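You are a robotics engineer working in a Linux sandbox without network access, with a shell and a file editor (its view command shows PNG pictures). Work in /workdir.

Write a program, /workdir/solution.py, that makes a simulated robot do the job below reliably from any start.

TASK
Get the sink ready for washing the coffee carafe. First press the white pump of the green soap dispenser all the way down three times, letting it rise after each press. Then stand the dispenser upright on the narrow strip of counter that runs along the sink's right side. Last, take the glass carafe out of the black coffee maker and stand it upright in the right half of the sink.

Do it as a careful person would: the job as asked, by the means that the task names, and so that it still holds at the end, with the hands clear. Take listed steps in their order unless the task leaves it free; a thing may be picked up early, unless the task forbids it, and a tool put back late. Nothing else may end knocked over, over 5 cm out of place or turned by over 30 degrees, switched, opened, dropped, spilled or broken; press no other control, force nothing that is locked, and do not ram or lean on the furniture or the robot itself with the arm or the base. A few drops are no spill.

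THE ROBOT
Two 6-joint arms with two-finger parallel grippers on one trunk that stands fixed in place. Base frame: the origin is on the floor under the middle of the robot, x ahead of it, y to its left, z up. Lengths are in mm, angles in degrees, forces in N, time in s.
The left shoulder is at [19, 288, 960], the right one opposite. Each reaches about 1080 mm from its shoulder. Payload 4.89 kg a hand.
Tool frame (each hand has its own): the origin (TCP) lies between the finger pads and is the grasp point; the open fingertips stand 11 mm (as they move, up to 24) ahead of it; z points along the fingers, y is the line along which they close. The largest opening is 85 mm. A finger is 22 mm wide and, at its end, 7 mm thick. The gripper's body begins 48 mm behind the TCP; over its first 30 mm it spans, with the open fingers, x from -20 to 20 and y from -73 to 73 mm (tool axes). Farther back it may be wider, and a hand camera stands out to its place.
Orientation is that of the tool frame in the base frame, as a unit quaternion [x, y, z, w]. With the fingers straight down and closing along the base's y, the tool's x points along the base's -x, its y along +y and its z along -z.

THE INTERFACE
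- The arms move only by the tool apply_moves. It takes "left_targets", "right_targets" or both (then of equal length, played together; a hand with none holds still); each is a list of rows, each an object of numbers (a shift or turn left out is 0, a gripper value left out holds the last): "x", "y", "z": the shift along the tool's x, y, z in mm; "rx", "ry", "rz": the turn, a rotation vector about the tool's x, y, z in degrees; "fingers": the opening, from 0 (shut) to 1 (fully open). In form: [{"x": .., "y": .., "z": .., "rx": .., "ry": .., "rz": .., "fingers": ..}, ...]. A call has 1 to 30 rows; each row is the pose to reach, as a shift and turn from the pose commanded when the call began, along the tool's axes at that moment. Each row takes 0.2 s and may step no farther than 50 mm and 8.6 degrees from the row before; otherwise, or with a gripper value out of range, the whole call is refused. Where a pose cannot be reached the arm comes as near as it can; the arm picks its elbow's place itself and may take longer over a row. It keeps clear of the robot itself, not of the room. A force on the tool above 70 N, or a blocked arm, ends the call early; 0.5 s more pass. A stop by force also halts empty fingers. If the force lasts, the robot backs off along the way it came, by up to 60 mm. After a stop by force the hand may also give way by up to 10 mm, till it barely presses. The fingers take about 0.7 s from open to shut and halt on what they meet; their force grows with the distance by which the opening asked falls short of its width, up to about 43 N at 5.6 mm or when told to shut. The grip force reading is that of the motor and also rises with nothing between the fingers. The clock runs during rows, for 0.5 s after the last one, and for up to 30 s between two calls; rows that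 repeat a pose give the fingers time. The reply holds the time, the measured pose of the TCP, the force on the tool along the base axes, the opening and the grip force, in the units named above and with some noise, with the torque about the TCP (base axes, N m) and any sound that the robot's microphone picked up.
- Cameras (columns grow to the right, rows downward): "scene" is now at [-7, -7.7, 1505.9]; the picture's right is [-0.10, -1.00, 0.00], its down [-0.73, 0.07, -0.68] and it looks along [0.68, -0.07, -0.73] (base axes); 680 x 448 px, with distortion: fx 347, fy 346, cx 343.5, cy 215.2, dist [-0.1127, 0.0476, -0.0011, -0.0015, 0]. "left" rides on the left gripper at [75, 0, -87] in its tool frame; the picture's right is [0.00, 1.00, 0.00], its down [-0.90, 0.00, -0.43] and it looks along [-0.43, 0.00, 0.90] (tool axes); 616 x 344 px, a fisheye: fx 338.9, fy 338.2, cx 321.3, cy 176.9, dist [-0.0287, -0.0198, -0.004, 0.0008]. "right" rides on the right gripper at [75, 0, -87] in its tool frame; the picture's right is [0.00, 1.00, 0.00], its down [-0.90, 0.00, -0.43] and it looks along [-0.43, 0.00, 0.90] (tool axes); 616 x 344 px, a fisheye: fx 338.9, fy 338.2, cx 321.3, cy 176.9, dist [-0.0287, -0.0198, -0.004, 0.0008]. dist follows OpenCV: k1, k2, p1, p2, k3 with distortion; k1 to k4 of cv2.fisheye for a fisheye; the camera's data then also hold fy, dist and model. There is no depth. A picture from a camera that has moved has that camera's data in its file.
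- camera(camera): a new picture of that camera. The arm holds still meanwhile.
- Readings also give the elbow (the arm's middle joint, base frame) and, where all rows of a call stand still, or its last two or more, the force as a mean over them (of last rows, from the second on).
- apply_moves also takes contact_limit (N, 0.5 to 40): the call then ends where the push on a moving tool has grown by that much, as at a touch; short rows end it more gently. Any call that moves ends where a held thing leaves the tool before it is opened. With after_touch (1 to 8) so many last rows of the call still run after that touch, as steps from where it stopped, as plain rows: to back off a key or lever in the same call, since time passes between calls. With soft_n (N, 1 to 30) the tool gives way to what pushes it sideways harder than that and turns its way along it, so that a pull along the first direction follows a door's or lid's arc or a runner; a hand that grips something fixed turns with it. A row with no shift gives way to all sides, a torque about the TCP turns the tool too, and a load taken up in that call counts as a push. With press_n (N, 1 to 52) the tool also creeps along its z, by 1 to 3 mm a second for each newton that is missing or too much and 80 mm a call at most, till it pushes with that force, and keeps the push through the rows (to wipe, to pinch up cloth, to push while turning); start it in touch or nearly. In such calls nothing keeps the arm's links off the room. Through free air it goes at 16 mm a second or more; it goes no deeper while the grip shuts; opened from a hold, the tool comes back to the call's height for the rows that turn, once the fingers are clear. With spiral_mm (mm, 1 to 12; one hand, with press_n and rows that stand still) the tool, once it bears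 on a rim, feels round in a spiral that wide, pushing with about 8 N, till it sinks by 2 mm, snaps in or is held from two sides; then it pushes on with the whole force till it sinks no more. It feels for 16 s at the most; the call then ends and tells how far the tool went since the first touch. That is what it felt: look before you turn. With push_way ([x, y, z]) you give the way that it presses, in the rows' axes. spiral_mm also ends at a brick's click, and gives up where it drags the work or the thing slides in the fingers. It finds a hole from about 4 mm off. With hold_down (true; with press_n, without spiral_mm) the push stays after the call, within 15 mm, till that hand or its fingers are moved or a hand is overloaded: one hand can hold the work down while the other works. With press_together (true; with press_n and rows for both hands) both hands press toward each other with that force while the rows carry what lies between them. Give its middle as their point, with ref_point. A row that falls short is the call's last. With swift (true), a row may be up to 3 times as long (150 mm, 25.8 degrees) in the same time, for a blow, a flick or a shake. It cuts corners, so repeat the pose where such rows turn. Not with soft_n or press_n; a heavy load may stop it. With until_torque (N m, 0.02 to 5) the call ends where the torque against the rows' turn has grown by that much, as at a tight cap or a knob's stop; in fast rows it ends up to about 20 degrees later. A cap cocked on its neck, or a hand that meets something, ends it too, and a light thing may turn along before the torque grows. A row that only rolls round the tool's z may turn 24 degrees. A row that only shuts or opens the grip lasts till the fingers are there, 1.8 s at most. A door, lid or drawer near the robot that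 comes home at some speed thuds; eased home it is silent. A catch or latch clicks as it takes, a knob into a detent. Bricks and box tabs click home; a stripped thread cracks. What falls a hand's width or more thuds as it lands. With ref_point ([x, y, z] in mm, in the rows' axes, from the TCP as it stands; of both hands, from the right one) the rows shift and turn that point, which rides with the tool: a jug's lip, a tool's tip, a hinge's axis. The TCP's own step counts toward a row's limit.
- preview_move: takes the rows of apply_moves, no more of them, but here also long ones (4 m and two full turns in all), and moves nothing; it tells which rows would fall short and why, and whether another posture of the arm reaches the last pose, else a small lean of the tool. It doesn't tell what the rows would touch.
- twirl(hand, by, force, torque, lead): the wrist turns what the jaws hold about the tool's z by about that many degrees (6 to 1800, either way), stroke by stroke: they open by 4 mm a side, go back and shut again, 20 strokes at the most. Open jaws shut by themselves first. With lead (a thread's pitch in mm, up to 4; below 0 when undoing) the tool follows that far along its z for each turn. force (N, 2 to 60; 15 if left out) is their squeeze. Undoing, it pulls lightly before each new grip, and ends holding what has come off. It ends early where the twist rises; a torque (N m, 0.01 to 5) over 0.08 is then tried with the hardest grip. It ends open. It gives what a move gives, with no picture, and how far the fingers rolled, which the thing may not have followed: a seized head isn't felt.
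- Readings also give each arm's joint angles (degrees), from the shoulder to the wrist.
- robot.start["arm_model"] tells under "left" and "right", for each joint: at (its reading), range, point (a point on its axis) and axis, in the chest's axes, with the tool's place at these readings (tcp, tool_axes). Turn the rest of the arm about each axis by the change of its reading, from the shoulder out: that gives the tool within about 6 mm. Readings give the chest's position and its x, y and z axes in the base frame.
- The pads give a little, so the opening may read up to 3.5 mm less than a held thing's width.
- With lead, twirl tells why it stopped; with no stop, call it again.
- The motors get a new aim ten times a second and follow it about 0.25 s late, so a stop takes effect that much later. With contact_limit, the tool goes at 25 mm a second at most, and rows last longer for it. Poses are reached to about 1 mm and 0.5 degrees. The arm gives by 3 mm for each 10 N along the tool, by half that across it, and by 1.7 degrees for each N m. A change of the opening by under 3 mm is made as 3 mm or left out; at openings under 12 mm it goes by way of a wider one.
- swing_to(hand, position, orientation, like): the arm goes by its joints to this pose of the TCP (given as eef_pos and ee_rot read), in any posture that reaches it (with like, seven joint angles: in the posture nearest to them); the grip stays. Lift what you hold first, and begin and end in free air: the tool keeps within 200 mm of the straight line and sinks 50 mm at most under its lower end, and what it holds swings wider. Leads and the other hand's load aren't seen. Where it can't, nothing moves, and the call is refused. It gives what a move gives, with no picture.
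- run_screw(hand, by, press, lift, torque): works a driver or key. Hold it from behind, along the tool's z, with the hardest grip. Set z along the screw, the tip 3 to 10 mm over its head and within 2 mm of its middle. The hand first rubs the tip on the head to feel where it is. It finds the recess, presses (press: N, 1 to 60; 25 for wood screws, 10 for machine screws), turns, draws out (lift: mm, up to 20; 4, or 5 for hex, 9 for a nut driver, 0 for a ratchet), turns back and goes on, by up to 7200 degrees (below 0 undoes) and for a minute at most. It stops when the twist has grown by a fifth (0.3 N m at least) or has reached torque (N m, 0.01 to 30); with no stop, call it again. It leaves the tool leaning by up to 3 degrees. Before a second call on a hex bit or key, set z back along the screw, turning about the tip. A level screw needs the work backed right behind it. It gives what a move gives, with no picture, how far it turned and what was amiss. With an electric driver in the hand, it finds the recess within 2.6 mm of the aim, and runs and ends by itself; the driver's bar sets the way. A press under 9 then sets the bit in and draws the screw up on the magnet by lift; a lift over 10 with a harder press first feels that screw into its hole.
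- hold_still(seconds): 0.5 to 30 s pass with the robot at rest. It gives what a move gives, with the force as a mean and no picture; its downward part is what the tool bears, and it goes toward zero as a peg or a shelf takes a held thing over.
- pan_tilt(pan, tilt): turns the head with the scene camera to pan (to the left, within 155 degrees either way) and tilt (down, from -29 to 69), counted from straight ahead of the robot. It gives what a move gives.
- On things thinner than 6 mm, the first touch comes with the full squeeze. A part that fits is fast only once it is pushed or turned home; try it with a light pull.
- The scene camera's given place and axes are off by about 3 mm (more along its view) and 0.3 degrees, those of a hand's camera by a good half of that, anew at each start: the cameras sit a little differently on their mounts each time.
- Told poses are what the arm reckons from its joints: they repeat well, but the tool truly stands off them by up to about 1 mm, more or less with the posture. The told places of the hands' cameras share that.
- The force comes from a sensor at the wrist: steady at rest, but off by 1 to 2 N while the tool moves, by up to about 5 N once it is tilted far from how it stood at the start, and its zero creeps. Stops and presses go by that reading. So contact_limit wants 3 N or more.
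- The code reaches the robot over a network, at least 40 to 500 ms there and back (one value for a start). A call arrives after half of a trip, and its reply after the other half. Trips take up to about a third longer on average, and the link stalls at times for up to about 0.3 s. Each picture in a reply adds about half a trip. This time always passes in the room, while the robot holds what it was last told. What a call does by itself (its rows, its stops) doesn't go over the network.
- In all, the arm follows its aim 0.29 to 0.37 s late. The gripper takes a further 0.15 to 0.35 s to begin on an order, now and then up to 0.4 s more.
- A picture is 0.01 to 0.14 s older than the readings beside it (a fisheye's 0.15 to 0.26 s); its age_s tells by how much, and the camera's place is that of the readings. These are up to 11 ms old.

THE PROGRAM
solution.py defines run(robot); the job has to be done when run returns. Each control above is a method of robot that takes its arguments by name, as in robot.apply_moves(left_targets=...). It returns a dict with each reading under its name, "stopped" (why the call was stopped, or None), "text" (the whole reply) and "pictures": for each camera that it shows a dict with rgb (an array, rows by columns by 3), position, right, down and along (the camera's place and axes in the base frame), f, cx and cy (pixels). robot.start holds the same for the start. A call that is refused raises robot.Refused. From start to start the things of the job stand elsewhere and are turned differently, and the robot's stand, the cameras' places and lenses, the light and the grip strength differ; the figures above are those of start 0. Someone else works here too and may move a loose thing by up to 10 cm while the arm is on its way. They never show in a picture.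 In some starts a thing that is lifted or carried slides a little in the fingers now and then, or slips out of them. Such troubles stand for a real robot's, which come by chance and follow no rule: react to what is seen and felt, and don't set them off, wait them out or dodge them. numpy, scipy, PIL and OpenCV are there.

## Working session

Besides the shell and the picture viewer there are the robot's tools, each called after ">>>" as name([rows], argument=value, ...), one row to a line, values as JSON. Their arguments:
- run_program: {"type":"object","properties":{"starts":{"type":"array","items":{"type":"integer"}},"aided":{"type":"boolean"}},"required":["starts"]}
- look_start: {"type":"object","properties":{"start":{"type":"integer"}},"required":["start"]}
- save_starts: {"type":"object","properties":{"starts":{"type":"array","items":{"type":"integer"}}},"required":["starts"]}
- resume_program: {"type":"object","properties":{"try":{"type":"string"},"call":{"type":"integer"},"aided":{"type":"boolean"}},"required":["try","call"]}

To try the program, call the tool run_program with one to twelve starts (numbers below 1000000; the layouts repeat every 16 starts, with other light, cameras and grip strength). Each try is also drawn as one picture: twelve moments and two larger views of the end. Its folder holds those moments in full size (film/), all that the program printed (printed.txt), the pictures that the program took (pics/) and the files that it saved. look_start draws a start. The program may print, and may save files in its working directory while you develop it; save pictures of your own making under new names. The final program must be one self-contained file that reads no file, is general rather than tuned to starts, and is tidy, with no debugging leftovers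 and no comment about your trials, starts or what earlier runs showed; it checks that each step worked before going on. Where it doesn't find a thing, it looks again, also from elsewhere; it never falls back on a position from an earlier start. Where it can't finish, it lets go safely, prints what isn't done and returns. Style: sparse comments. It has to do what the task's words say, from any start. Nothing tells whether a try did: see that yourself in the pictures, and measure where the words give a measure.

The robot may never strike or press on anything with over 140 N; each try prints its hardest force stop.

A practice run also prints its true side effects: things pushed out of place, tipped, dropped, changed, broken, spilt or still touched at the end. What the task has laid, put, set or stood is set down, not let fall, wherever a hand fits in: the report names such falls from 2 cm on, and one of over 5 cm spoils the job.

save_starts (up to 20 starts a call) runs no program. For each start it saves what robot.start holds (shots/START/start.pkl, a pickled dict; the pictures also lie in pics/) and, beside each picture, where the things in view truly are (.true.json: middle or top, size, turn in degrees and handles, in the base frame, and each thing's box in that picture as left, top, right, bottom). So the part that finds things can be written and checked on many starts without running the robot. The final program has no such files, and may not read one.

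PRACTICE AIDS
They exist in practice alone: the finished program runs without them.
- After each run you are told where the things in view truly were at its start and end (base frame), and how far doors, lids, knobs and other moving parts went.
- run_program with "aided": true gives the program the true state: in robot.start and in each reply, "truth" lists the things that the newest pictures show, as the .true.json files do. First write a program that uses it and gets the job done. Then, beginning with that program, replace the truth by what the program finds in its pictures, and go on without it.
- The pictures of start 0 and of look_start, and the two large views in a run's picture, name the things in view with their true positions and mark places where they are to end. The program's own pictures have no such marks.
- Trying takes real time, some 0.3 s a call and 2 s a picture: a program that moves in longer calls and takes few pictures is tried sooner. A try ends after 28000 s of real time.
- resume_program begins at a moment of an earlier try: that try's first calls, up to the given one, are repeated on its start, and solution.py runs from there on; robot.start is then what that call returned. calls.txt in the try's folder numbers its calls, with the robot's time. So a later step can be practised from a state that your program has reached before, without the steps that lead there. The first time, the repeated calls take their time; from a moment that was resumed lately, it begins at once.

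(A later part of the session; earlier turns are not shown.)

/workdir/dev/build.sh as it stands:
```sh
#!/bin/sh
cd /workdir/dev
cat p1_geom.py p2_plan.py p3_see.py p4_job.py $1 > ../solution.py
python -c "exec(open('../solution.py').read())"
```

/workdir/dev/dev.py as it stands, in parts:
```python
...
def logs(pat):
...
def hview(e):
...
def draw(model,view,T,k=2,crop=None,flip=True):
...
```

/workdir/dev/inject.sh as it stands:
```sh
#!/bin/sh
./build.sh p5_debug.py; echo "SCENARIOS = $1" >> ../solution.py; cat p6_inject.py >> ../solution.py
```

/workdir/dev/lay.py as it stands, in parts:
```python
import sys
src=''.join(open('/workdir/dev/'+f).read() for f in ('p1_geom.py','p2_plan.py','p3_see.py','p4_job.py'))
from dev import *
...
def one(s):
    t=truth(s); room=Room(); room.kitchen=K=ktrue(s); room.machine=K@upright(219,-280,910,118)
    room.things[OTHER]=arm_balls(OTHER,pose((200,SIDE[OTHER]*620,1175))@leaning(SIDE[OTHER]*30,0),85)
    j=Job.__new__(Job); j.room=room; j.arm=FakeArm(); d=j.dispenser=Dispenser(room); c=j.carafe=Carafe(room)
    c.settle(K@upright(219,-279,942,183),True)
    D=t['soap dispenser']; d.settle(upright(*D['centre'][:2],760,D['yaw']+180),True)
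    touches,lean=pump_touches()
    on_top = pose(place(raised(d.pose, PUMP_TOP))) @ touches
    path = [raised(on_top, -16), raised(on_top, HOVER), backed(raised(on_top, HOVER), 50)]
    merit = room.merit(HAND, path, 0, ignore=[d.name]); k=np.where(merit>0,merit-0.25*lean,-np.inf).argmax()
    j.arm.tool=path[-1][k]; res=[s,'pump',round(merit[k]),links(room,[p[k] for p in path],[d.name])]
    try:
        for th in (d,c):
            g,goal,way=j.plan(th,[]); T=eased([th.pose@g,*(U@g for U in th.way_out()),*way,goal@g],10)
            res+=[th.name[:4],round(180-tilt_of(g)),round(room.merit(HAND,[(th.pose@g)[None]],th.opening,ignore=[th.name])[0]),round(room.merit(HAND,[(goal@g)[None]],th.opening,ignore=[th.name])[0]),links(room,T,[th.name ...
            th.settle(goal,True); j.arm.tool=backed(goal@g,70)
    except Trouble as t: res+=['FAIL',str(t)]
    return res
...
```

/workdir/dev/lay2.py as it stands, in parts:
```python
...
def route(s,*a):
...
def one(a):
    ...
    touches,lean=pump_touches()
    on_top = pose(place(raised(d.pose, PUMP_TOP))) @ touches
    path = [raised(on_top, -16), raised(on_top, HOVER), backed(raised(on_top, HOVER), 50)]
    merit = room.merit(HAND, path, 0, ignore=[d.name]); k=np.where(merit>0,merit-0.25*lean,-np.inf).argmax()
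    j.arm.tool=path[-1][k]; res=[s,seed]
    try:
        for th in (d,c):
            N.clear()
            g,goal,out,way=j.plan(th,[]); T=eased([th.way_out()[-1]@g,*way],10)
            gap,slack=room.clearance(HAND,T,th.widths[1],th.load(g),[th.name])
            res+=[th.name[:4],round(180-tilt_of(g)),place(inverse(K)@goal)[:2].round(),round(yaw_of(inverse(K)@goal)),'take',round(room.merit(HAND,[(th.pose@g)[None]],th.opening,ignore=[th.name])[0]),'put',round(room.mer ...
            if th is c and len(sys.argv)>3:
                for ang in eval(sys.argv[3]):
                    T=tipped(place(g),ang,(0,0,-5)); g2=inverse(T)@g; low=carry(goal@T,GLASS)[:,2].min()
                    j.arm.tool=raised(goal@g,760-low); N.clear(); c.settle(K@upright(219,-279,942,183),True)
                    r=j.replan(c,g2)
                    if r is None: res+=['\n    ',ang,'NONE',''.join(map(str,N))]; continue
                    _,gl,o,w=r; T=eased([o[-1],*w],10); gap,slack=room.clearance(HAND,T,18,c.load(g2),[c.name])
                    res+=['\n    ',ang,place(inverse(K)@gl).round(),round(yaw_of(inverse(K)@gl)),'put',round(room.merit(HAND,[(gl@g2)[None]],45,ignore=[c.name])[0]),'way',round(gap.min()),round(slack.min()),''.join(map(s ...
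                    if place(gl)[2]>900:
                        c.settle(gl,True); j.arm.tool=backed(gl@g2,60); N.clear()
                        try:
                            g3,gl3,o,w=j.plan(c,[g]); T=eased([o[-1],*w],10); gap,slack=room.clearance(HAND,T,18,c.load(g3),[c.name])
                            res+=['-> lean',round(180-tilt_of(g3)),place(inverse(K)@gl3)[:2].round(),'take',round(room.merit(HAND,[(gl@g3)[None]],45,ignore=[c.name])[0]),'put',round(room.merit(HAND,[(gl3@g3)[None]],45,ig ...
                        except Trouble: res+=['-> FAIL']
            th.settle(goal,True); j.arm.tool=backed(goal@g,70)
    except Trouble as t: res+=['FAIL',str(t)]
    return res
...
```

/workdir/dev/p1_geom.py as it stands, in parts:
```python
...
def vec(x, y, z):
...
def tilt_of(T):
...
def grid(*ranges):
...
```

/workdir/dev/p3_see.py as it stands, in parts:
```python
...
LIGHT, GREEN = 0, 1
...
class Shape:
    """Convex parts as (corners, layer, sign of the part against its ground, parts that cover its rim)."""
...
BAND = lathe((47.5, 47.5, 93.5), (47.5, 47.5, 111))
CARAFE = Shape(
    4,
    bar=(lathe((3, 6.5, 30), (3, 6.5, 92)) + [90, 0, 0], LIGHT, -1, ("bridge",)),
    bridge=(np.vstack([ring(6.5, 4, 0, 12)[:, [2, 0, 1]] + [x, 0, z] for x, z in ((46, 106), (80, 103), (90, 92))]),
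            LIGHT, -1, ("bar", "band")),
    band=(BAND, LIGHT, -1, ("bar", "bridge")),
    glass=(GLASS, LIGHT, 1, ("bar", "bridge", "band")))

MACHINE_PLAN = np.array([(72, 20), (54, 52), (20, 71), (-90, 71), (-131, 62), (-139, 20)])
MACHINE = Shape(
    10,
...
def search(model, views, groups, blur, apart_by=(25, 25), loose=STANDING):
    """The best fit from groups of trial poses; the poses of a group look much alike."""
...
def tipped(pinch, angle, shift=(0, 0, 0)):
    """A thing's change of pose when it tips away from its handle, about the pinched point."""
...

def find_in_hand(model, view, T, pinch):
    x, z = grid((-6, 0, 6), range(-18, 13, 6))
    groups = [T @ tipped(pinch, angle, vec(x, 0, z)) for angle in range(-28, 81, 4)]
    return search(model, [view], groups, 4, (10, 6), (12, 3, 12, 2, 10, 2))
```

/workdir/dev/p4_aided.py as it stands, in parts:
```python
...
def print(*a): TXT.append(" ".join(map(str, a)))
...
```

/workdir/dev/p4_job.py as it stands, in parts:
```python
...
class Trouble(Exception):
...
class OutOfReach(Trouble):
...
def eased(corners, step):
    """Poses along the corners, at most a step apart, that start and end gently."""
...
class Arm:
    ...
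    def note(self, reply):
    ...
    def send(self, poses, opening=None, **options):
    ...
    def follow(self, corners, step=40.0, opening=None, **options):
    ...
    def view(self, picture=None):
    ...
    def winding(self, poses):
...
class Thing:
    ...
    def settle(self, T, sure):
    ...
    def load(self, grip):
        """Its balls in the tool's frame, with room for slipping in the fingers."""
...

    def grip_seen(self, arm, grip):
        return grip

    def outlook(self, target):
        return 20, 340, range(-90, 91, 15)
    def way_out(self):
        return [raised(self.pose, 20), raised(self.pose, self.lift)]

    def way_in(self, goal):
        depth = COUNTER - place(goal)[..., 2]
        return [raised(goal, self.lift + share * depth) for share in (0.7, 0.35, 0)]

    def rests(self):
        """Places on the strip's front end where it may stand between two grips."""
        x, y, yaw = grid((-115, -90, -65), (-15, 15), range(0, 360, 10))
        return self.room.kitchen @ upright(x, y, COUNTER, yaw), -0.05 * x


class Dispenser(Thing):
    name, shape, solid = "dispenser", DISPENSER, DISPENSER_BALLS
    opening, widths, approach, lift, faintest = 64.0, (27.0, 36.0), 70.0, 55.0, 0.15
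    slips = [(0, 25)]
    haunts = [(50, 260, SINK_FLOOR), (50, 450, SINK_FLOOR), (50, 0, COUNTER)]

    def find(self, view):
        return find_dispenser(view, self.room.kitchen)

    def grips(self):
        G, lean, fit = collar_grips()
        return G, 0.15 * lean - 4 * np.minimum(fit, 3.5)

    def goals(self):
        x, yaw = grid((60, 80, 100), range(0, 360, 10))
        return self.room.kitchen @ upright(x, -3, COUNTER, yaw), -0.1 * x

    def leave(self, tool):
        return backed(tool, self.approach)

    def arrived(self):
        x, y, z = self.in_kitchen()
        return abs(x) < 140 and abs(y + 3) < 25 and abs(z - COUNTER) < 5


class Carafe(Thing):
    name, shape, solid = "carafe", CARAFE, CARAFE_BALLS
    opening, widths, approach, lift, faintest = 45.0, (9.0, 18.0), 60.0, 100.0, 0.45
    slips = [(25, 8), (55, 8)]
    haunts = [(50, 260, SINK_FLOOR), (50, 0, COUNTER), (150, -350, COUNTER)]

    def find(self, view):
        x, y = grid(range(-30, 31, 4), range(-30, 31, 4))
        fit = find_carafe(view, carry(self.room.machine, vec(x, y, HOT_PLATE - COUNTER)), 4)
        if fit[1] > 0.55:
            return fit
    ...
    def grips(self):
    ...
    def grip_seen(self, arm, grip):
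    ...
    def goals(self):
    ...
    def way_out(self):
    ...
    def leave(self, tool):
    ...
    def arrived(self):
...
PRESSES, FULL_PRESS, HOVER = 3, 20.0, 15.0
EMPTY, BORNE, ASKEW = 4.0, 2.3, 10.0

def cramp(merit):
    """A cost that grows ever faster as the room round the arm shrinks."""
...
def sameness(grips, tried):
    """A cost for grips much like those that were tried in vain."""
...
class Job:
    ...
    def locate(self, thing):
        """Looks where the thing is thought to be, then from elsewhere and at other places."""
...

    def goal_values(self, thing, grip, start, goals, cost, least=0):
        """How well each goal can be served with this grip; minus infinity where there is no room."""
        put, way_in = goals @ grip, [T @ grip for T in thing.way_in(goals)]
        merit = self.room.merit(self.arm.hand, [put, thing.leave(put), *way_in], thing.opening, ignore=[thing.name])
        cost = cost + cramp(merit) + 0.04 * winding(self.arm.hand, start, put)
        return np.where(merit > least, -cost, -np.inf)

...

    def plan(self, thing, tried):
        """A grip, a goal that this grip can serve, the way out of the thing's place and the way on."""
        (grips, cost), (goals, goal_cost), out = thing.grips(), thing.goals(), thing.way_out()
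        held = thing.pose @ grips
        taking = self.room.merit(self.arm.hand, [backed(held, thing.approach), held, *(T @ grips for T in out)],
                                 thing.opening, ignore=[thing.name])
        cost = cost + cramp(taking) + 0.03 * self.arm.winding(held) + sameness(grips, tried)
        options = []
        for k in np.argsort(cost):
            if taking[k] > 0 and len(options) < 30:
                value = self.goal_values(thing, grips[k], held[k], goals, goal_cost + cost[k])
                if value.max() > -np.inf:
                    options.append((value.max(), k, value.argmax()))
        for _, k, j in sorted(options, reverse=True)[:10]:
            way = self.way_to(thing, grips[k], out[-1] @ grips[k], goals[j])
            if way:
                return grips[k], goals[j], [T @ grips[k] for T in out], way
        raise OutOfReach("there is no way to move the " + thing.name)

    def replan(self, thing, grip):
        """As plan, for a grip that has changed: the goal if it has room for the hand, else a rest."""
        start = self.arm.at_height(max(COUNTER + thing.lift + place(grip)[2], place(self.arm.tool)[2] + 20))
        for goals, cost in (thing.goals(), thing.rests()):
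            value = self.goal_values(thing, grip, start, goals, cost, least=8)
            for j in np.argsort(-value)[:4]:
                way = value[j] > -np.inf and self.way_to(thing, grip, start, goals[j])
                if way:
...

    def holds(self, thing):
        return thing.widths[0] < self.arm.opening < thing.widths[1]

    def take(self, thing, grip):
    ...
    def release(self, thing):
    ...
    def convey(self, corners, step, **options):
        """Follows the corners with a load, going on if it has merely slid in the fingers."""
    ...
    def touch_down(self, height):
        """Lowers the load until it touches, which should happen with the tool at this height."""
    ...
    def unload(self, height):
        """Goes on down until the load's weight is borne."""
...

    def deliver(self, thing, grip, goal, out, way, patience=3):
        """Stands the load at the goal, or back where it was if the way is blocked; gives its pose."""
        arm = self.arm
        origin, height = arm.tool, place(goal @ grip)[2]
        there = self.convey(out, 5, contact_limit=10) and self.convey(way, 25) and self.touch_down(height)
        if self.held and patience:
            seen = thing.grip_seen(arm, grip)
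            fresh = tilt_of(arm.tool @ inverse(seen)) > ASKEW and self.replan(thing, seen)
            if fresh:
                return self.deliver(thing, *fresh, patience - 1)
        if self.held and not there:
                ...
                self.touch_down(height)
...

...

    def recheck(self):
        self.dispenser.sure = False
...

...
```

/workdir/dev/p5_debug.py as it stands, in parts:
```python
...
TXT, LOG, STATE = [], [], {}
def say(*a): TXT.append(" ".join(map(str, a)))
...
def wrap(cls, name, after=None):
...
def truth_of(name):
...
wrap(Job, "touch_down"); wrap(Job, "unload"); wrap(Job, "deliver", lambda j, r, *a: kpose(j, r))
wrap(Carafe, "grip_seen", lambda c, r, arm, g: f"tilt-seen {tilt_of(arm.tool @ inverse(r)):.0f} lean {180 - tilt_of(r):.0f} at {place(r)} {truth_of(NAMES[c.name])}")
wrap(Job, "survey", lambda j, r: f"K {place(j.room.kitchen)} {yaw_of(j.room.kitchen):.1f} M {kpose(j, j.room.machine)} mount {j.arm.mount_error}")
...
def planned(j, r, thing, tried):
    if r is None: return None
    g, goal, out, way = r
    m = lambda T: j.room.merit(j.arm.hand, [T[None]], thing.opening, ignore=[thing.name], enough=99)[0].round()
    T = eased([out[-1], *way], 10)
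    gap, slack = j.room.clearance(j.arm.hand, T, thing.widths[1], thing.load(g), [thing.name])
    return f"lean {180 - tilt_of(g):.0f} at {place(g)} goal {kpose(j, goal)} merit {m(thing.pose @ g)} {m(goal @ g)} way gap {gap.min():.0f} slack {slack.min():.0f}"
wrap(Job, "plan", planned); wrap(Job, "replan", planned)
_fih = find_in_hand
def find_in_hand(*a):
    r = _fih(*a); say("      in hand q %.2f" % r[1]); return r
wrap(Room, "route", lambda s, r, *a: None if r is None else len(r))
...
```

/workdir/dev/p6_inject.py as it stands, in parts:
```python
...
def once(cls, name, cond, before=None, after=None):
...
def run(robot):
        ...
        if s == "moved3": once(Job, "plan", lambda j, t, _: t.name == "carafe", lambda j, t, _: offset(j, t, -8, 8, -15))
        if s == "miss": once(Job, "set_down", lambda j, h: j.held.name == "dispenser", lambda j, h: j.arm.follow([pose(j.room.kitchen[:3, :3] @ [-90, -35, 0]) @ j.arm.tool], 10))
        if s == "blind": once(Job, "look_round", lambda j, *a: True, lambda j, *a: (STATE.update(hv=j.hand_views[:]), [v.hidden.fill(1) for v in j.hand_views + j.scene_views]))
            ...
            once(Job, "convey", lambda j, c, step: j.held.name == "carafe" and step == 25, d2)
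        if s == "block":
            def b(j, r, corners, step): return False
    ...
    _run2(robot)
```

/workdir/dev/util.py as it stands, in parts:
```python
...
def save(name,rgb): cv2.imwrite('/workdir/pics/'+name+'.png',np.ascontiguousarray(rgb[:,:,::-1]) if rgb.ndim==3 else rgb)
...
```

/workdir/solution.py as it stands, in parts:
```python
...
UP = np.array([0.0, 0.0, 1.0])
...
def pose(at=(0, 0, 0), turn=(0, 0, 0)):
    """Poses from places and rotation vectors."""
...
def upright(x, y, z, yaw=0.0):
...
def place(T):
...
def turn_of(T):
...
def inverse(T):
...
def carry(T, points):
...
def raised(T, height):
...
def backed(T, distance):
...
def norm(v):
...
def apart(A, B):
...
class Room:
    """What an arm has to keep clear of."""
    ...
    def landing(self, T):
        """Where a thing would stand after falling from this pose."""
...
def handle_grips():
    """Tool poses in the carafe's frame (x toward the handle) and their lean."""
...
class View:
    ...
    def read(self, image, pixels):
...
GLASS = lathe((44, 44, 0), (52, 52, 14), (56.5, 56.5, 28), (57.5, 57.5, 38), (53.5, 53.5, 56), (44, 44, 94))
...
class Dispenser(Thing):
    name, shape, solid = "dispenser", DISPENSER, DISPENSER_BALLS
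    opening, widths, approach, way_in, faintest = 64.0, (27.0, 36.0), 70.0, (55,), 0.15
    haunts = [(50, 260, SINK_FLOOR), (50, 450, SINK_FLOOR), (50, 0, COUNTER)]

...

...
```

```bash
cd /workdir/dev; cp p4_job.py p4_job.v4; python - <<'E'
s=open('p4_job.py').read()
def rep(old,new):
    global s
    assert s.count(old)==1,old
    s=s.replace(old,new)
a=s.index("    def rests(self):"); b=s.index("class Dispenser(Thing):")
s=s[:a].rstrip()+"\n\n\n"+s[b:]
rep('''    def grip_seen(self, arm, grip):
        return grip
''','''    def righting(self, arm, grip):
        """Shifts of the hand that would roll it upright on its foot, if it has tipped in the fingers."""
        return None
''')
rep('''    def grip_seen(self, arm, grip):
        T, quality = find_in_hand(self.shape, arm.view(), arm.tool @ inverse(grip), place(grip))
        return inverse(T) @ arm.tool if quality > 0.4 else grip
''','''    def righting(self, arm, grip):
        planned = arm.tool @ inverse(grip)
        T, quality = find_in_hand(self.shape, arm.view(), planned, place(grip))
        angle = -turn_of(inverse(planned) @ T)[1]
        if quality < 0.4 or angle < 8:
            return None
        angles, pinch = np.arange(angle, 3, -1.0), place(inverse(T) @ arm.tool)
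        height = pinch[2] - carry(tipped(pinch, angles), GLASS)[..., 2].min(1)
        # A little more than rolling takes, so that the edge drags rather than jams.
        back = 1.15 * np.radians(np.cumsum(height))
        return np.outer(back, planned[:3, 0]) + np.outer(height - height[0] - 2, UP)
''')
rep("EMPTY, BORNE, ASKEW = 4.0, 2.3, 10.0","EMPTY, BORNE, STROKE = 4.0, 2.3, 45.0")
a=s.index("    def goal_values(self"); b=s.index("    def holds(self, thing):")
s=s[:a]+'''    def plan(self, thing, tried):
        """A grip, a goal that this grip can serve, and the way there."""
        room, hand, own = self.room, self.arm.hand, [thing.name]
        (grips, grip_cost), (goals, goal_cost), out = thing.grips(), thing.goals(), thing.way_out()
        held = thing.pose @ grips
        taking = room.merit(hand, [backed(held, thing.approach), held, *(T @ grips for T in out)],
                            thing.opening, ignore=own)
        grip_cost = grip_cost + cramp(taking) + 0.03 * self.arm.winding(held) + sameness(grips, tried)
        options = []
        for k in np.argsort(grip_cost):
            if taking[k] > 0 and len(options) < 30:
                put = goals @ grips[k]
                merit = room.merit(hand, [put, thing.leave(put), *(raised(put, h) for h in thing.way_in)],
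                                   thing.opening, ignore=own)
                cost = grip_cost[k] + goal_cost + cramp(merit) + 0.04 * winding(hand, held[k], put)
                cost = np.where(merit > 0, cost, np.inf)
                if merit.max() > 0:
                    options.append((cost.min(), k, cost.argmin()))
        for _, k, j in sorted(options)[:10]:
            way_in = [raised(goals[j] @ grips[k], h) for h in thing.way_in]
            way = room.route(hand, out[-1] @ grips[k], way_in[0], thing.widths[1], thing.load(grips[k]), own)
            if way is not None:
                return grips[k], goals[j], way + way_in[1:]
        raise OutOfReach("there is no way to move the " + thing.name)

'''+s[b:]
a=s.index("    def way_in(self, goal):"); b=s.index("class Dispenser(Thing):")
s=s[:a].rstrip()+"\n\n\n"+s[b:]
rep("raised(self.pose, self.lift)]","raised(self.pose, self.way_in[-1])]")
rep("opening, widths, approach, lift, faintest = 64.0, (27.0, 36.0), 70.0, 55.0, 0.15","opening, widths, approach, way_in, faintest = 64.0, (27.0, 36.0), 70.0, (55,), 0.15")
rep("opening, widths, approach, lift, faintest = 45.0, (9.0, 18.0), 60.0, 100.0, 0.45","opening, widths, approach, way_in, faintest = 45.0, (9.0, 18.0), 60.0, (205, 150, 100), 0.45")
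a=s.index("    def deliver(self"); b=s.index("    def recheck(self):")
s=s[:a]+'''    def roll_upright(self, thing, grip, put):
        """Rights a load that has tipped in the fingers, in short strokes that end over the same spot."""
        arm = self.arm
        for _ in range(8):
            shifts = thing.righting(arm, grip) if self.held else None
            if shifts is None:
                return
            shifts = shifts[norm(shifts[:, :2]) < STROKE]
            start = raised(pose(-shifts[-1] * [1, 1, 0]) @ put, place(arm.tool)[2] + 15 - place(put)[2])
            self.convey([raised(arm.tool, 15), start], 5, contact_limit=6)
            if self.held and self.touch_down(place(put)[2]):
                self.convey(pose(shifts) @ arm.tool, 2.5, contact_limit=15)

    def deliver(self, thing, grip, goal, way):
        """Stands the load at the goal, or back where it was if the way is blocked; gives its pose."""
        arm, out = self.arm, [T @ grip for T in thing.way_out()]
        there = self.convey(out, 5, contact_limit=10) and self.convey(way, 25)
        if self.held and not there:
            goal, trail = thing.pose, eased([*out, *way], 5)
            self.convey(trail[apart(trail, arm.tool)[0].argmin()::-1], 5, contact_limit=10)
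        put = goal @ grip
        if self.held and self.touch_down(place(put)[2]) and there:
            self.roll_upright(thing, grip, put)
        if not self.held:
            return self.room.landing(arm.tool @ inverse(grip))
        if not self.unload(place(put)[2]):
            raise Trouble("nothing bears the " + thing.name)
        return goal

    def shift(self, thing):
        tried = []
        for _ in range(7):
            if not thing.sure:
                self.locate(thing)
            if thing.arrived():
                return
            grip, goal, way = self.plan(thing, tried)
            tried.append(grip)
            if self.take(thing, grip):
                thing.settle(self.deliver(thing, grip, goal, way), False)
                self.release(thing)
        raise Trouble("the %s wouldn't stay where it belongs" % thing.name)

'''+s[b:]
open('p4_job.py','w').write(s)

s=open('p5_debug.py').read()
a=s.index('wrap(Carafe, "grip_seen"'); b=s.index("\n",a)
s=s[:a]+'wrap(Job, "roll_upright")'+s[b:]
rep("g, goal, out, way = r","g, goal, way = r")
rep("eased([out[-1], *way], 10)","eased([thing.way_out()[-1] @ g, *way], 10)")
rep('; wrap(Job, "replan", planned)','')
rep('''say("      in hand q %.2f" % r[1])''','''say("      in hand q %.2f angle %.1f slide" % (r[1], -turn_of(inverse(a[2]) @ r[0])[1]), carry(inverse(r[0]) @ a[2], [a[3]])[0] - a[3], truth_of("coffee carafe"))''')
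open('p5_debug.py','w').write(s)
s=open('lay2.py').read()
rep("g,goal,out,way=j.plan(th,[])","g,goal,way=j.plan(th,[])")
a=s.index("            if th is c and len"); b=s.index("            th.settle(goal,True); j.arm.tool=backed(goal@g,70)")
s=s[:a]+s[b:]
open('lay2.py','w').write(s)
E
grep survey ../runs/022_start203/log.txt | cut -c1-120
cat > probe5.py <<'E'

def _run(robot):
    job = Job.__new__(Job); job.robot = robot; room = job.room = Room(); STATE["job"] = job
    arm = job.arm = Arm.__new__(Arm); arm.robot, arm.hand, arm.room = robot, "left", room
    arm.note(robot.start); arm.mount_error = np.array(MOUNT)
    room.kitchen = upright(774, -117, 0, -45)
    thing = job.held = job.carafe = Carafe(room)
    H, lean = handle_grips()
    goal = room.kitchen @ upright(120, 205, 760, 160)
    grip = H[apart(goal @ H, arm.tool)[1].argmin()]
    put = goal @ grip
    arm.follow([raised(put, 100)], 5)
    job.touch_down(place(put)[2])
    job.roll_upright(thing, grip, put)
    job.unload(place(put)[2])
    thing.settle(goal, False); job.release(thing)
E
./build.sh p5_debug.py; cat probe5.py >> ../solution.py; echo "MOUNT = [$(grep survey ../runs/022_start203/log.txt | sed 's/.*mount \[ *//;s/\].*//;s/  */,/g')]" >> ../solution.py; tail -1 ../solution.py
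```

```text
survey K [ 775.  -117.6    0. ] -45.2 M [ 219.1 -284.5  910. ] yaw 127.6 mount [-0.4  2.  -0.2] (6.0s)
MOUNT = [-0.4,2.,-0.2]
```

>>> resume_program(try="020_start203", call=72, aided=true)

```text
start 203: the program ran to its end; ended at 217 s after 28 calls; force stops 0; side effects: none; picture: runs/024_start203/film.png
truly, at the start (base frame, mm): soap dispenser pump middle [972.0, -27.0, 918.0], slid to -0.0 (shut 0.0, open 13.0); soap dispenser middle [964.0, -22.0, 828.0], turned 145.0 degrees; sink counter top [774.0, -117.0, 910.0], turned -135.0 degrees; coffee carafe middle [716.0, -454.0, 997.0], turned 138.0 degrees; kitchen sink top [975.0, -1.0, 760.0], turned -135.0 degrees; coffee maker lid middle [722.0, -501.0, 1161.0], turned to -0.0 degrees (shut 0.0, open 58.0); drip coffee maker middle [722.0, -499.0, 1032.0], turned 163.0 degrees; coffee maker switch middle [754.0, -392.0, 927.0], turned to -0.0 degrees (shut 0.0, open 14.0); paper towel roll middle [870.0, -368.0, 1057.0], turned -135.0 degrees
truly, at the end (base frame, mm): soap dispenser pump middle [849.0, -193.0, 1068.0], slid to -0.0 (shut 0.0, open 13.0); soap dispenser middle [842.0, -187.0, 978.0], turned 142.0 degrees; sink counter top [774.0, -117.0, 910.0], turned -135.0 degrees; coffee carafe middle [996.0, -40.0, 815.0], turned 115.0 degrees; kitchen sink top [975.0, -1.0, 760.0], turned -135.0 degrees; sink stopper middle [1154.0, -164.0, 932.0], turned -135.0 degrees; dish soap bottle middle [1071.0, -244.0, 1007.0], turned -125.0 degrees; spoon middle [1135.0, 304.0, 940.0], turned 161.0 degrees; lid middle [1071.0, -244.0, 1096.0], turned -125.0 degrees; fork middle [1104.0, 339.0, 941.0], turned 93.0 degrees; soap refill bottle middle [988.0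, -320.0, 1034.0], turned -120.0 degrees; fork middle [1178.0, 317.0, 942.0], turned -124.0 degrees; cutlery caddy middle [1145.0, 340.0, 855.0], turned -135.0 degrees; faucet lever middle [1287.0, -31.0, 1125.0], turned to -0.0 degrees (shut 0.0, open 28.0); spoon middle [1176.0, 363.0, 940.0], turned -55.0 degrees; lid middle [988.0, -320.0, 1153.0], turned -120.0 degrees
truly, parts that move: soap dispenser pump slides from 0 (shut) to 13 (open) mm: -0 at the start, -0 to -0 on the way, -0 at the end; coffee maker lid turns from 0 (shut) to 58 (open) degrees: -0 at the start, -0 to -0 on the way, -0 at the end; coffee maker switch turns from 0 (shut) to 14 (open) degrees: -0 at the start, -0 to -0 on the way, -0 at the end; faucet lever turns from 0 (shut) to 28 (open) degrees: -0 at the start, -0 to -0 on the way, -0 at the end
```

```bash
cd /workdir/dev; sed 's/  */ /g; s/STOP.*/STOP/' ../runs/024_start203/log.txt | cut -c1-200 | head -90
```

```text
 #1 t 158.3 l n7 cl - at [965.1 25.4 928.1] F [ 0.3 -0.9 -3.7] o 14.1 [[985.0, -20.0, 857.0] yaw 114.0 tilt 48 [762.0, 952.0]] 
 #2 t 159.4 l n0 cl - at [965.1 25.4 928.1] F [ 0.2 -0.8 -3.9] o 14.1 [[985.0, -20.0, 857.0] yaw 114.0 tilt 48 [762.0, 952.0]] 
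 #3 t 161.6 l n24 cl 4 at [965. 25.1 915.7] F [ 1.1 -1.2 -0.5] o 14.1 [[986.0, -21.0, 845.0] yaw 114.0 tilt 47 [750.0, 940.0]] STOP
 #4 t 163.0 l n3 cl - at [965. 25.2 915.7] F [ 0.7 -1.2 -0.8] o 14.1 [[986.0, -21.0, 845.0] yaw 114.0 tilt 47 [750.0, 940.0]] 
 convey False (0.0s)
touch_down True (0.0s)
 picture 0
 in hand q 0.54 angle 44.1 slide [12.9 0.8 -6. ] [[986.0, -21.0, 845.0] yaw 114.0 tilt 47 [750.0, 940.0]]
 #6 t 167.1 l n15 cl 6 at [983.6 -12.7 929.7] F [ 0.3 -0.8 -3.8] o 14.1 [[1005.0, -59.0, 859.0] yaw 115.0 tilt 47 [765.0, 954.0]] 
 convey True (0.0s)
 #7 t 168.2 l n0 cl - at [983.7 -12.7 929.9] F [ 0.2 -0.7 -3.7] o 14.1 [[1005.0, -59.0, 860.0] yaw 115.0 tilt 47 [765.0, 954.0]] 
 #8 t 170.6 l n24 cl 4 at [983.5 -12.9 915.3] F [ 0.3 -0.7 -2.1] o 14.1 [[1005.0, -59.0, 845.0] yaw 115.0 tilt 47 [750.0, 939.0]] STOP
 #9 t 172.0 l n3 cl - at [983.3 -12.9 915.4] F [ 0.6 -0.8 -3.3] o 14.1 [[1005.0, -59.0, 845.0] yaw 115.0 tilt 47 [750.0, 939.0]] 
 convey False (0.0s)
 touch_down True (0.0s)
 #10 t 177.2 l n22 cl 15 at [965.7 26.8 896.8] F [ 0.9 -1.3 1.3] o 14.1 [[992.0, -31.0, 840.0] yaw 115.0 tilt 32 [752.0, 928.0]] 
 convey True (0.0s)
 picture 1
 in hand q 0.78 angle 30.0 slide [10.9 0.6 -2.7] [[992.0, -31.0, 840.0] yaw 115.0 tilt 32 [752.0, 928.0]]
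 #12 t 181.2 l n15 cl 6 at [983.3 -13.1 909.1] F [ 0.5 -0.8 -3.3] o 14.1 [[1009.0, -69.0, 851.0] yaw 114.0 tilt 33 [762.0, 940.0]] 
 convey True (0.0s)
 #13 t 182.3 l n0 cl - at [983.3 -13.1 909.3] F [ 0.4 -0.5 -3.5] o 14.1 [[1009.0, -69.0, 851.0] yaw 114.0 tilt 33 [763.0, 940.0]] 
 #14 t 184.4 l n20 cl 4 at [983.3 -13.2 898. ] F [ 1.1 0. -1.8] o 14.1 [[1009.0, -70.0, 840.0] yaw 114.0 tilt 32 [752.0, 928.0]] STOP
 #15 t 185.8 l n3 cl - at [983.3 -13.1 898. ] F [ 0.5 -0.7 -1.4] o 14.1 [[1009.0, -70.0, 840.0] yaw 114.0 tilt 32 [752.0, 929.0]] 
 convey False (0.0s)
 touch_down True (0.0s)
 #16 t 191.6 l n25 cl 15 at [964.5 26.7 864. ] F [ 0.5 -0.9 -0.5] o 14.1 [[995.0, -38.0, 828.0] yaw 115.0 tilt 13 [757.0, 899.0]] 
 convey True (0.0s)
 picture 2
 in hand q 0.86 angle 12.2 slide [ 7.3 0.8 -0.3] [[995.0, -38.0, 828.0] yaw 115.0 tilt 13 [757.0, 899.0]]
 #18 t 194.7 l n10 cl 6 at [972.2 9.5 878. ] F [ 0.6 -0.4 -3.7] o 14.1 [[1003.0, -55.0, 841.0] yaw 115.0 tilt 13 [770.0, 913.0]] 
 convey True (0.0s)
 #19 t 195.8 l n0 cl - at [972.2 9.5 878. ] F [ 0.4 -0.2 -3.9] o 14.1 [[1003.0, -55.0, 841.0] yaw 115.0 tilt 13 [769.0, 913.0]] 
 #20 t 198.1 l n14 cl 4 at [972.7 9. 862.9] F [ 0.4 -0.5 -3.1] o 14.1 [[1003.0, -56.0, 827.0] yaw 115.0 tilt 12 [757.0, 898.0]] STOP
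 #21 t 199.5 l n3 cl - at [972.9 9.1 863.4] F [ 0.3 -1. -3.5] o 14.1 [[1003.0, -56.0, 827.0] yaw 115.0 tilt 12 [757.0, 898.0]] 
 convey False (0.0s)
 touch_down True (0.0s)
 #22 t 203.3 l n15 cl 15 at [964.7 26.3 841.7] F [ 0.5 -1.4 -1. ] o 14.1 [[996.0, -40.0, 818.0] yaw 115.0 tilt 2 [759.0, 876.0]] 
 convey True (0.0s)
 picture 3
 in hand q 0.94 angle 4.3 slide [ 5.1 0.9 -1.2] [[996.0, -40.0, 818.0] yaw 115.0 tilt 2 [759.0, 876.0]]
roll_upright None (0.9s)
 #24 t 205.6 l n6 cl 7 at [964.8 26.5 836.7] F [-0.4 -0.4 3.4] o 14.1 [[996.0, -40.0, 816.0] yaw 115.0 tilt 0 [760.0, 871.0]] 
 #25 t 207.1 l n0 cl - at [964.8 26.5 836.7] F [-0.8 0.1 3.5] o 14.1 [[996.0, -40.0, 816.0] yaw 115.0 tilt 0 [760.0, 871.0]] 
unload True (0.0s)
 #26 t 209.4 l n3 cl - at [964.8 26.4 836.8] F [ 0.3 -0.6 -0.6] o 17.3 [[996.0, -40.0, 815.0] yaw 115.0 tilt 0 [760.0, 871.0]] 
 #27 t 211.3 l n3 cl - at [964.8 26.4 836.8] F [ 0.3 -0.3 -0.7] o 45.1 [[996.0, -40.0, 815.0] yaw 115.0 tilt 0 [760.0, 871.0]] 
 #28 t 217.1 l n25 cl 10 at [964.8 25. 943.1] F [ 0.3 -0.7 -1.9] o 45.1 
release carafe None [1003.8 -56.9 760. ] 115 K [120. 205. 760.] yaw 160.0 [[996.0, -40.0, 815.0] yaw 115.0 tilt 0 [760.0, 871.0]] (0.0s)
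['stopped', 'text', 't', 'left_eef_pos', 'left_ee_rot', 'left_force', 'left_mean force', 'left_wrist_torque', 'left_opening', 'left_finger_force', 'left_joint angles', 'left_elbow', 'right_eef_pos', '
```

```bash
cd /workdir/dev; cat > t25.py <<'E'
from dev import *
H,lean=handle_grips()
ims=[]
for e in logs(sys.argv[1]):
    if e['tag'] not in ('roll_upright','convey','touch_down'): continue
    v=hview(e); l=180-tilt_of(e['tool'])
    cam_low=e['tool'][2,0]<0
    g=[h for h,a in zip(H,lean) if abs(a-l)<2.5 and (h[2,0]<0)==cam_low][0]
    P=e['tool']@inverse(g); t=time.time()
    T,q=find_in_hand(CARAFE,v,P,place(g))
    tt=[x['tilt'] for x in e['truth'] or [] if x['name']=='coffee carafe']
    ang=-turn_of(inverse(P)@T)[1]
    print(e['run'],e['n'],'lean',round(l),'q %.2f angle %.1f'%(q,ang),tt,carry(inverse(T)@P,[place(g)])[0]-place(g),'%.1fs'%(time.time()-t))
    im=draw(CARAFE,v,T,2)[:,300:900].copy(); cv2.putText(im,f"{e['run']} {e['n']} q{q:.2f} {ang:.0f} {tt}",(5,670),0,0.8,(255,255,0),2); ims.append(im)
if len(sys.argv)>2: save('o',cv2.resize(sheet([ims[i] for i in eval(sys.argv[2])],4),None,fx=.6,fy=.6,interpolation=cv2.INTER_AREA))
E
python t25.py 024_start203 "range(4)"
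```

```text
024_start203 0 lean 39 q 0.54 angle 44.1 [47] [12.9  0.8 -6. ] 0.2s
024_start203 1 lean 40 q 0.78 angle 30.0 [32] [10.9  0.6 -2.7] 0.2s
024_start203 2 lean 40 q 0.86 angle 12.2 [13] [ 7.3  0.8 -0.3] 0.2s
024_start203 3 lean 40 q 0.94 angle 4.3 [2] [ 5.1  0.9 -1.2] 0.2s
```

View /workdir/pics/o.png

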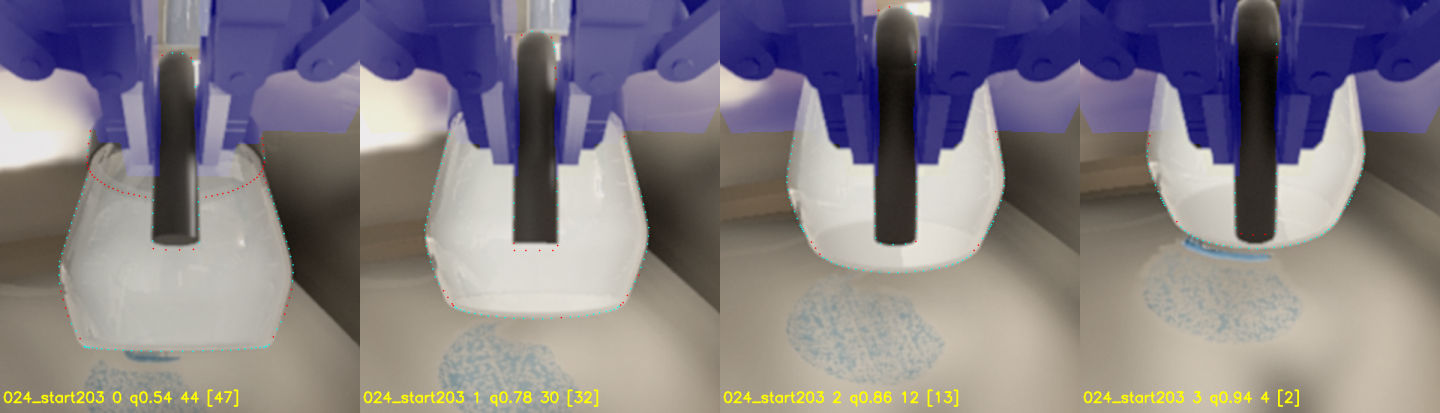

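```bash
cd /workdir/dev; python - <<'E'
s=open('p3_see.py').read()
def rep(old,new):
    global s
    assert s.count(old)==1,old
    s=s.replace(old,new)
rep('''    glass=(GLASS, LIGHT, 1, ("bar", "bridge", "band")))
''','''    glass=(GLASS, LIGHT, 1, ("bar", "bridge", "band")))
# The hand's camera sees a held carafe from below, where the glass hides the band.
HELD_CARAFE = Shape(4, **dict(CARAFE.parts, band=(BAND, LIGHT, 0, ())))
''')
rep("def find_in_hand(model, view, T, pinch):","def find_held_carafe(view, T, pinch):")
rep("    x, z = grid((-6, 0, 6), range(-18, 13, 6))\n    groups = [T @ tipped(pinch, angle, vec(x, 0, z)) for angle in range(-28, 81, 4)]\n    return search(model, [view]","    x, z = grid((-6, 0, 6, 12), range(-18, 13, 6))\n    groups = [T @ tipped(pinch, angle, vec(x, 0, z)) for angle in range(-8, 81, 4)]\n    return search(HELD_CARAFE, [view]")
open('p3_see.py','w').write(s)
s=open('p4_job.py').read()
rep("find_in_hand(self.shape, arm.view()","find_held_carafe(arm.view()")
open('p4_job.py','w').write(s)
s=open('p5_debug.py').read()
s=s.replace("find_in_hand","find_held_carafe")
rep("inverse(a[2]) @ r[0])[1]), carry(inverse(r[0]) @ a[2], [a[3]])[0] - a[3]","inverse(a[1]) @ r[0])[1]), carry(inverse(r[0]) @ a[1], [a[2]])[0] - a[2]")
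open('p5_debug.py','w').write(s)
s=open('t25.py').read()
s=s.replace("find_in_hand(CARAFE,v","find_held_carafe(v").replace("draw(CARAFE","draw(HELD_CARAFE")
open('t25.py','w').write(s)
s=open('p6_inject.py').read()
s=s.replace('once(Job, "set_down"','once(Job, "touch_down"')
rep('''        if s == "block":''','''        if s[:5] in ("pivot", "early"):
            def weak(j, want=int(s[5:])):
                a = j.arm; w = a.opening
                for o in np.arange(w - 1, w + 3, 0.4):
                    a.send(np.array([a.tool]), o); a.send(np.array([a.tool]), 0)
                    if STATE["truth"]["coffee carafe"]["tilt"] >= want or a.opening < 4: break
                a.grip(0)
            if s[0] == "p": once(Job, "touch_down", lambda j, h: j.held.name == "carafe", lambda j, h, weak=weak: weak(j))
            else: once(Job, "convey", lambda j, c, step: j.held.name == "carafe" and step == 25, lambda j, *a, weak=weak: weak(j))
        if s == "block":''')
open('p6_inject.py','w').write(s)
E
python t25.py 024_start203; ./inject.sh '{2:"early25", 15:"pivot55"}'
```

```text
024_start203 0 lean 39 q 0.78 angle 43.6 [47] [12.6  1.  -5.4] 0.1s
024_start203 1 lean 40 q 0.77 angle 30.1 [32] [11.   0.6 -2.8] 0.1s
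024_start203 2 lean 40 q 0.88 angle 12.2 [13] [ 7.3  0.7 -0.3] 0.1s
024_start203 3 lean 40 q 0.92 angle 4.5 [2] [ 5.5  1.  -1.2] 0.1s
```

>>> run_program(starts=[50,47], aided=true)

```text
start 50: the program ran to its end; ended at 263 s after 112 calls; force stops 0; side effects: carafe tipped; carafe was dropped, not set down; picture: runs/025_start50/film.png
truly, at the start (base frame, mm): soap dispenser pump middle [588.0, 724.0, 918.0], slid to -0.0 (shut 0.0, open 13.0); soap dispenser middle [582.0, 716.0, 828.0], turned -126.0 degrees; sink counter top [530.0, 465.0, 910.0], turned -90.0 degrees; coffee carafe middle [727.0, 185.0, 997.0], turned -177.0 degrees; kitchen sink top [590.0, 689.0, 760.0], turned -90.0 degrees; coffee maker lid middle [765.0, 156.0, 1161.0], turned to -0.0 degrees (shut 0.0, open 58.0); drip coffee maker middle [763.0, 157.0, 1032.0], turned -152.0 degrees; coffee maker switch middle [711.0, 256.0, 927.0], turned to -0.0 degrees (shut 0.0, open 14.0); paper towel roll middle [775.0, 355.0, 1057.0], turned -90.0 degrees
truly, at the end (base frame, mm): soap dispenser pump middle [638.0, 462.0, 1068.0], slid to -0.0 (shut 0.0, open 13.0); soap dispenser middle [628.0, 461.0, 978.0], turned -171.0 degrees; sink counter top [530.0, 465.0, 910.0], turned -90.0 degrees; coffee carafe middle [351.0, 23.0, 54.0], turned -64.0 degrees; kitchen sink top [590.0, 689.0, 760.0], turned -90.0 degrees; coffee maker lid middle [765.0, 156.0, 1161.0], turned to -0.0 degrees (shut 0.0, open 58.0); paper towel roll middle [775.0, 355.0, 1057.0], turned -90.0 degrees; coffee maker switch middle [711.0, 256.0, 927.0], turned to -0.0 degrees (shut 0.0, open 14.0); drip coffee maker middle [763.0, 157.0, 1032.0], turned -152.0 degrees; drip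 coffee maker cord middle [846.0, 332.0, 1055.0]; lid middle [825.0, 472.0, 1153.0], turned -75.0 degrees; soap refill bottle middle [825.0, 472.0, 1034.0], turned -75.0 degrees; drip coffee maker plug middle [882.0, 432.0, 1255.0], turned -90.0 degrees
truly, parts that move: soap dispenser pump slides from 0 (shut) to 13 (open) mm: -0 at the start, -0 to 13 on the way, -0 at the end; coffee maker lid turns from 0 (shut) to 58 (open) degrees: -0 at the start, -0 to -0 on the way, -0 at the end; coffee maker switch turns from 0 (shut) to 14 (open) degrees: -0 at the start, -0 to -0 on the way, -0 at the end; faucet lever turns from 0 (shut) to 28 (open) degrees: -0 at the start, -0 to -0 on the way, -0 at the end; outlet reset button slides from 0 (shut) to 3 (open) mm: 3 at the start, 3 to 3 on the way, 3 at the end
Stopped: the carafe wasn't found standing. Not done: stand the carafe in the sink; check that the dispenser still stands on the strip.

start 47: the program ran to its end; ended at 357 s after 142 calls; force stops 0; side effects: carafe tipped; carafe is still touched; picture: runs/025_start47/film.png
truly, at the start (base frame, mm): soap dispenser pump middle [932.0, 83.0, 918.0], slid to -0.0 (shut 0.0, open 13.0); soap dispenser middle [931.0, 93.0, 828.0], turned 97.0 degrees; sink counter top [739.0, -152.0, 910.0], turned -135.0 degrees; coffee carafe middle [681.0, -489.0, 997.0], turned 138.0 degrees; kitchen sink top [940.0, -36.0, 760.0], turned -135.0 degrees; coffee maker lid middle [687.0, -536.0, 1161.0], turned to -0.0 degrees (shut 0.0, open 58.0); drip coffee maker middle [686.0, -535.0, 1032.0], turned 163.0 degrees; paper towel roll middle [834.0, -403.0, 1057.0], turned -135.0 degrees; coffee maker switch middle [719.0, -427.0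, 927.0], turned to -0.0 degrees (shut 0.0, open 14.0)
truly, at the end (base frame, mm): soap dispenser pump middle [799.0, -220.0, 1068.0], slid to -0.0 (shut 0.0, open 13.0); soap dispenser middle [794.0, -211.0, 978.0], turned 116.0 degrees; sink counter top [739.0, -152.0, 910.0], turned -135.0 degrees; coffee carafe middle [957.0, -70.0, 834.0], turned 98.0 degrees; kitchen sink top [940.0, -36.0, 760.0], turned -135.0 degrees; sink stopper middle [1119.0, -199.0, 932.0], turned -135.0 degrees; spoon middle [1099.0, 268.0, 940.0], turned 161.0 degrees; cutlery caddy middle [1110.0, 304.0, 855.0], turned -135.0 degrees; fork middle [1069.0, 304.0, 941.0], turned 93.0 degrees; fork middle [1143.0, 281.0, 942.0], turned -124.0 degrees; dish soap bottle middle [1036.0, -279.0, 1007.0], turned -125.0 degrees; teaspoon middle [1099.0, 335.0, 918.0], turned 19.0 degrees; spoon middle [1140.0, 327.0, 940.0], turned -55.0 degrees; soap refill bottle middle [953.0, -355.0, 1034.0], turned -120.0 degrees; lid middle [1036.0, -279.0, 1096.0], turned -125.0 degrees; small skillet middle [597.0, -788.0, 1229.0], turned -135.0 degrees
truly, parts that move: soap dispenser pump slides from 0 (shut) to 13 (open) mm: -0 at the start, -0 to 13 on the way, -0 at the end; coffee maker lid turns from 0 (shut) to 58 (open) degrees: -0 at the start, -0 to -0 on the way, -0 at the end; coffee maker switch turns from 0 (shut) to 14 (open) degrees: -0 at the start, -0 to -0 on the way, -0 at the end; mug cabinet right door turns from 0 (shut) to 105 (open) degrees: 0 at the start, 0 to 0 on the way, 0 at the end; faucet lever turns from 0 (shut) to 28 (open) degrees: -0 at the start, -0 to -0 on the way, -0 at the end; outlet test button slides from 0 (shut) to 3 (open) mm: -0 at the start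, -0 to -0 on the way, -0 at the end; sink cabinet right door turns from 0 (shut) to 105 (open) degrees: 0 at the start, 0 to 0 on the way, 0 at the end
Stopped: nothing bears the carafe. Not done: stand the carafe in the sink; check that the dispenser still stands on the strip.
```

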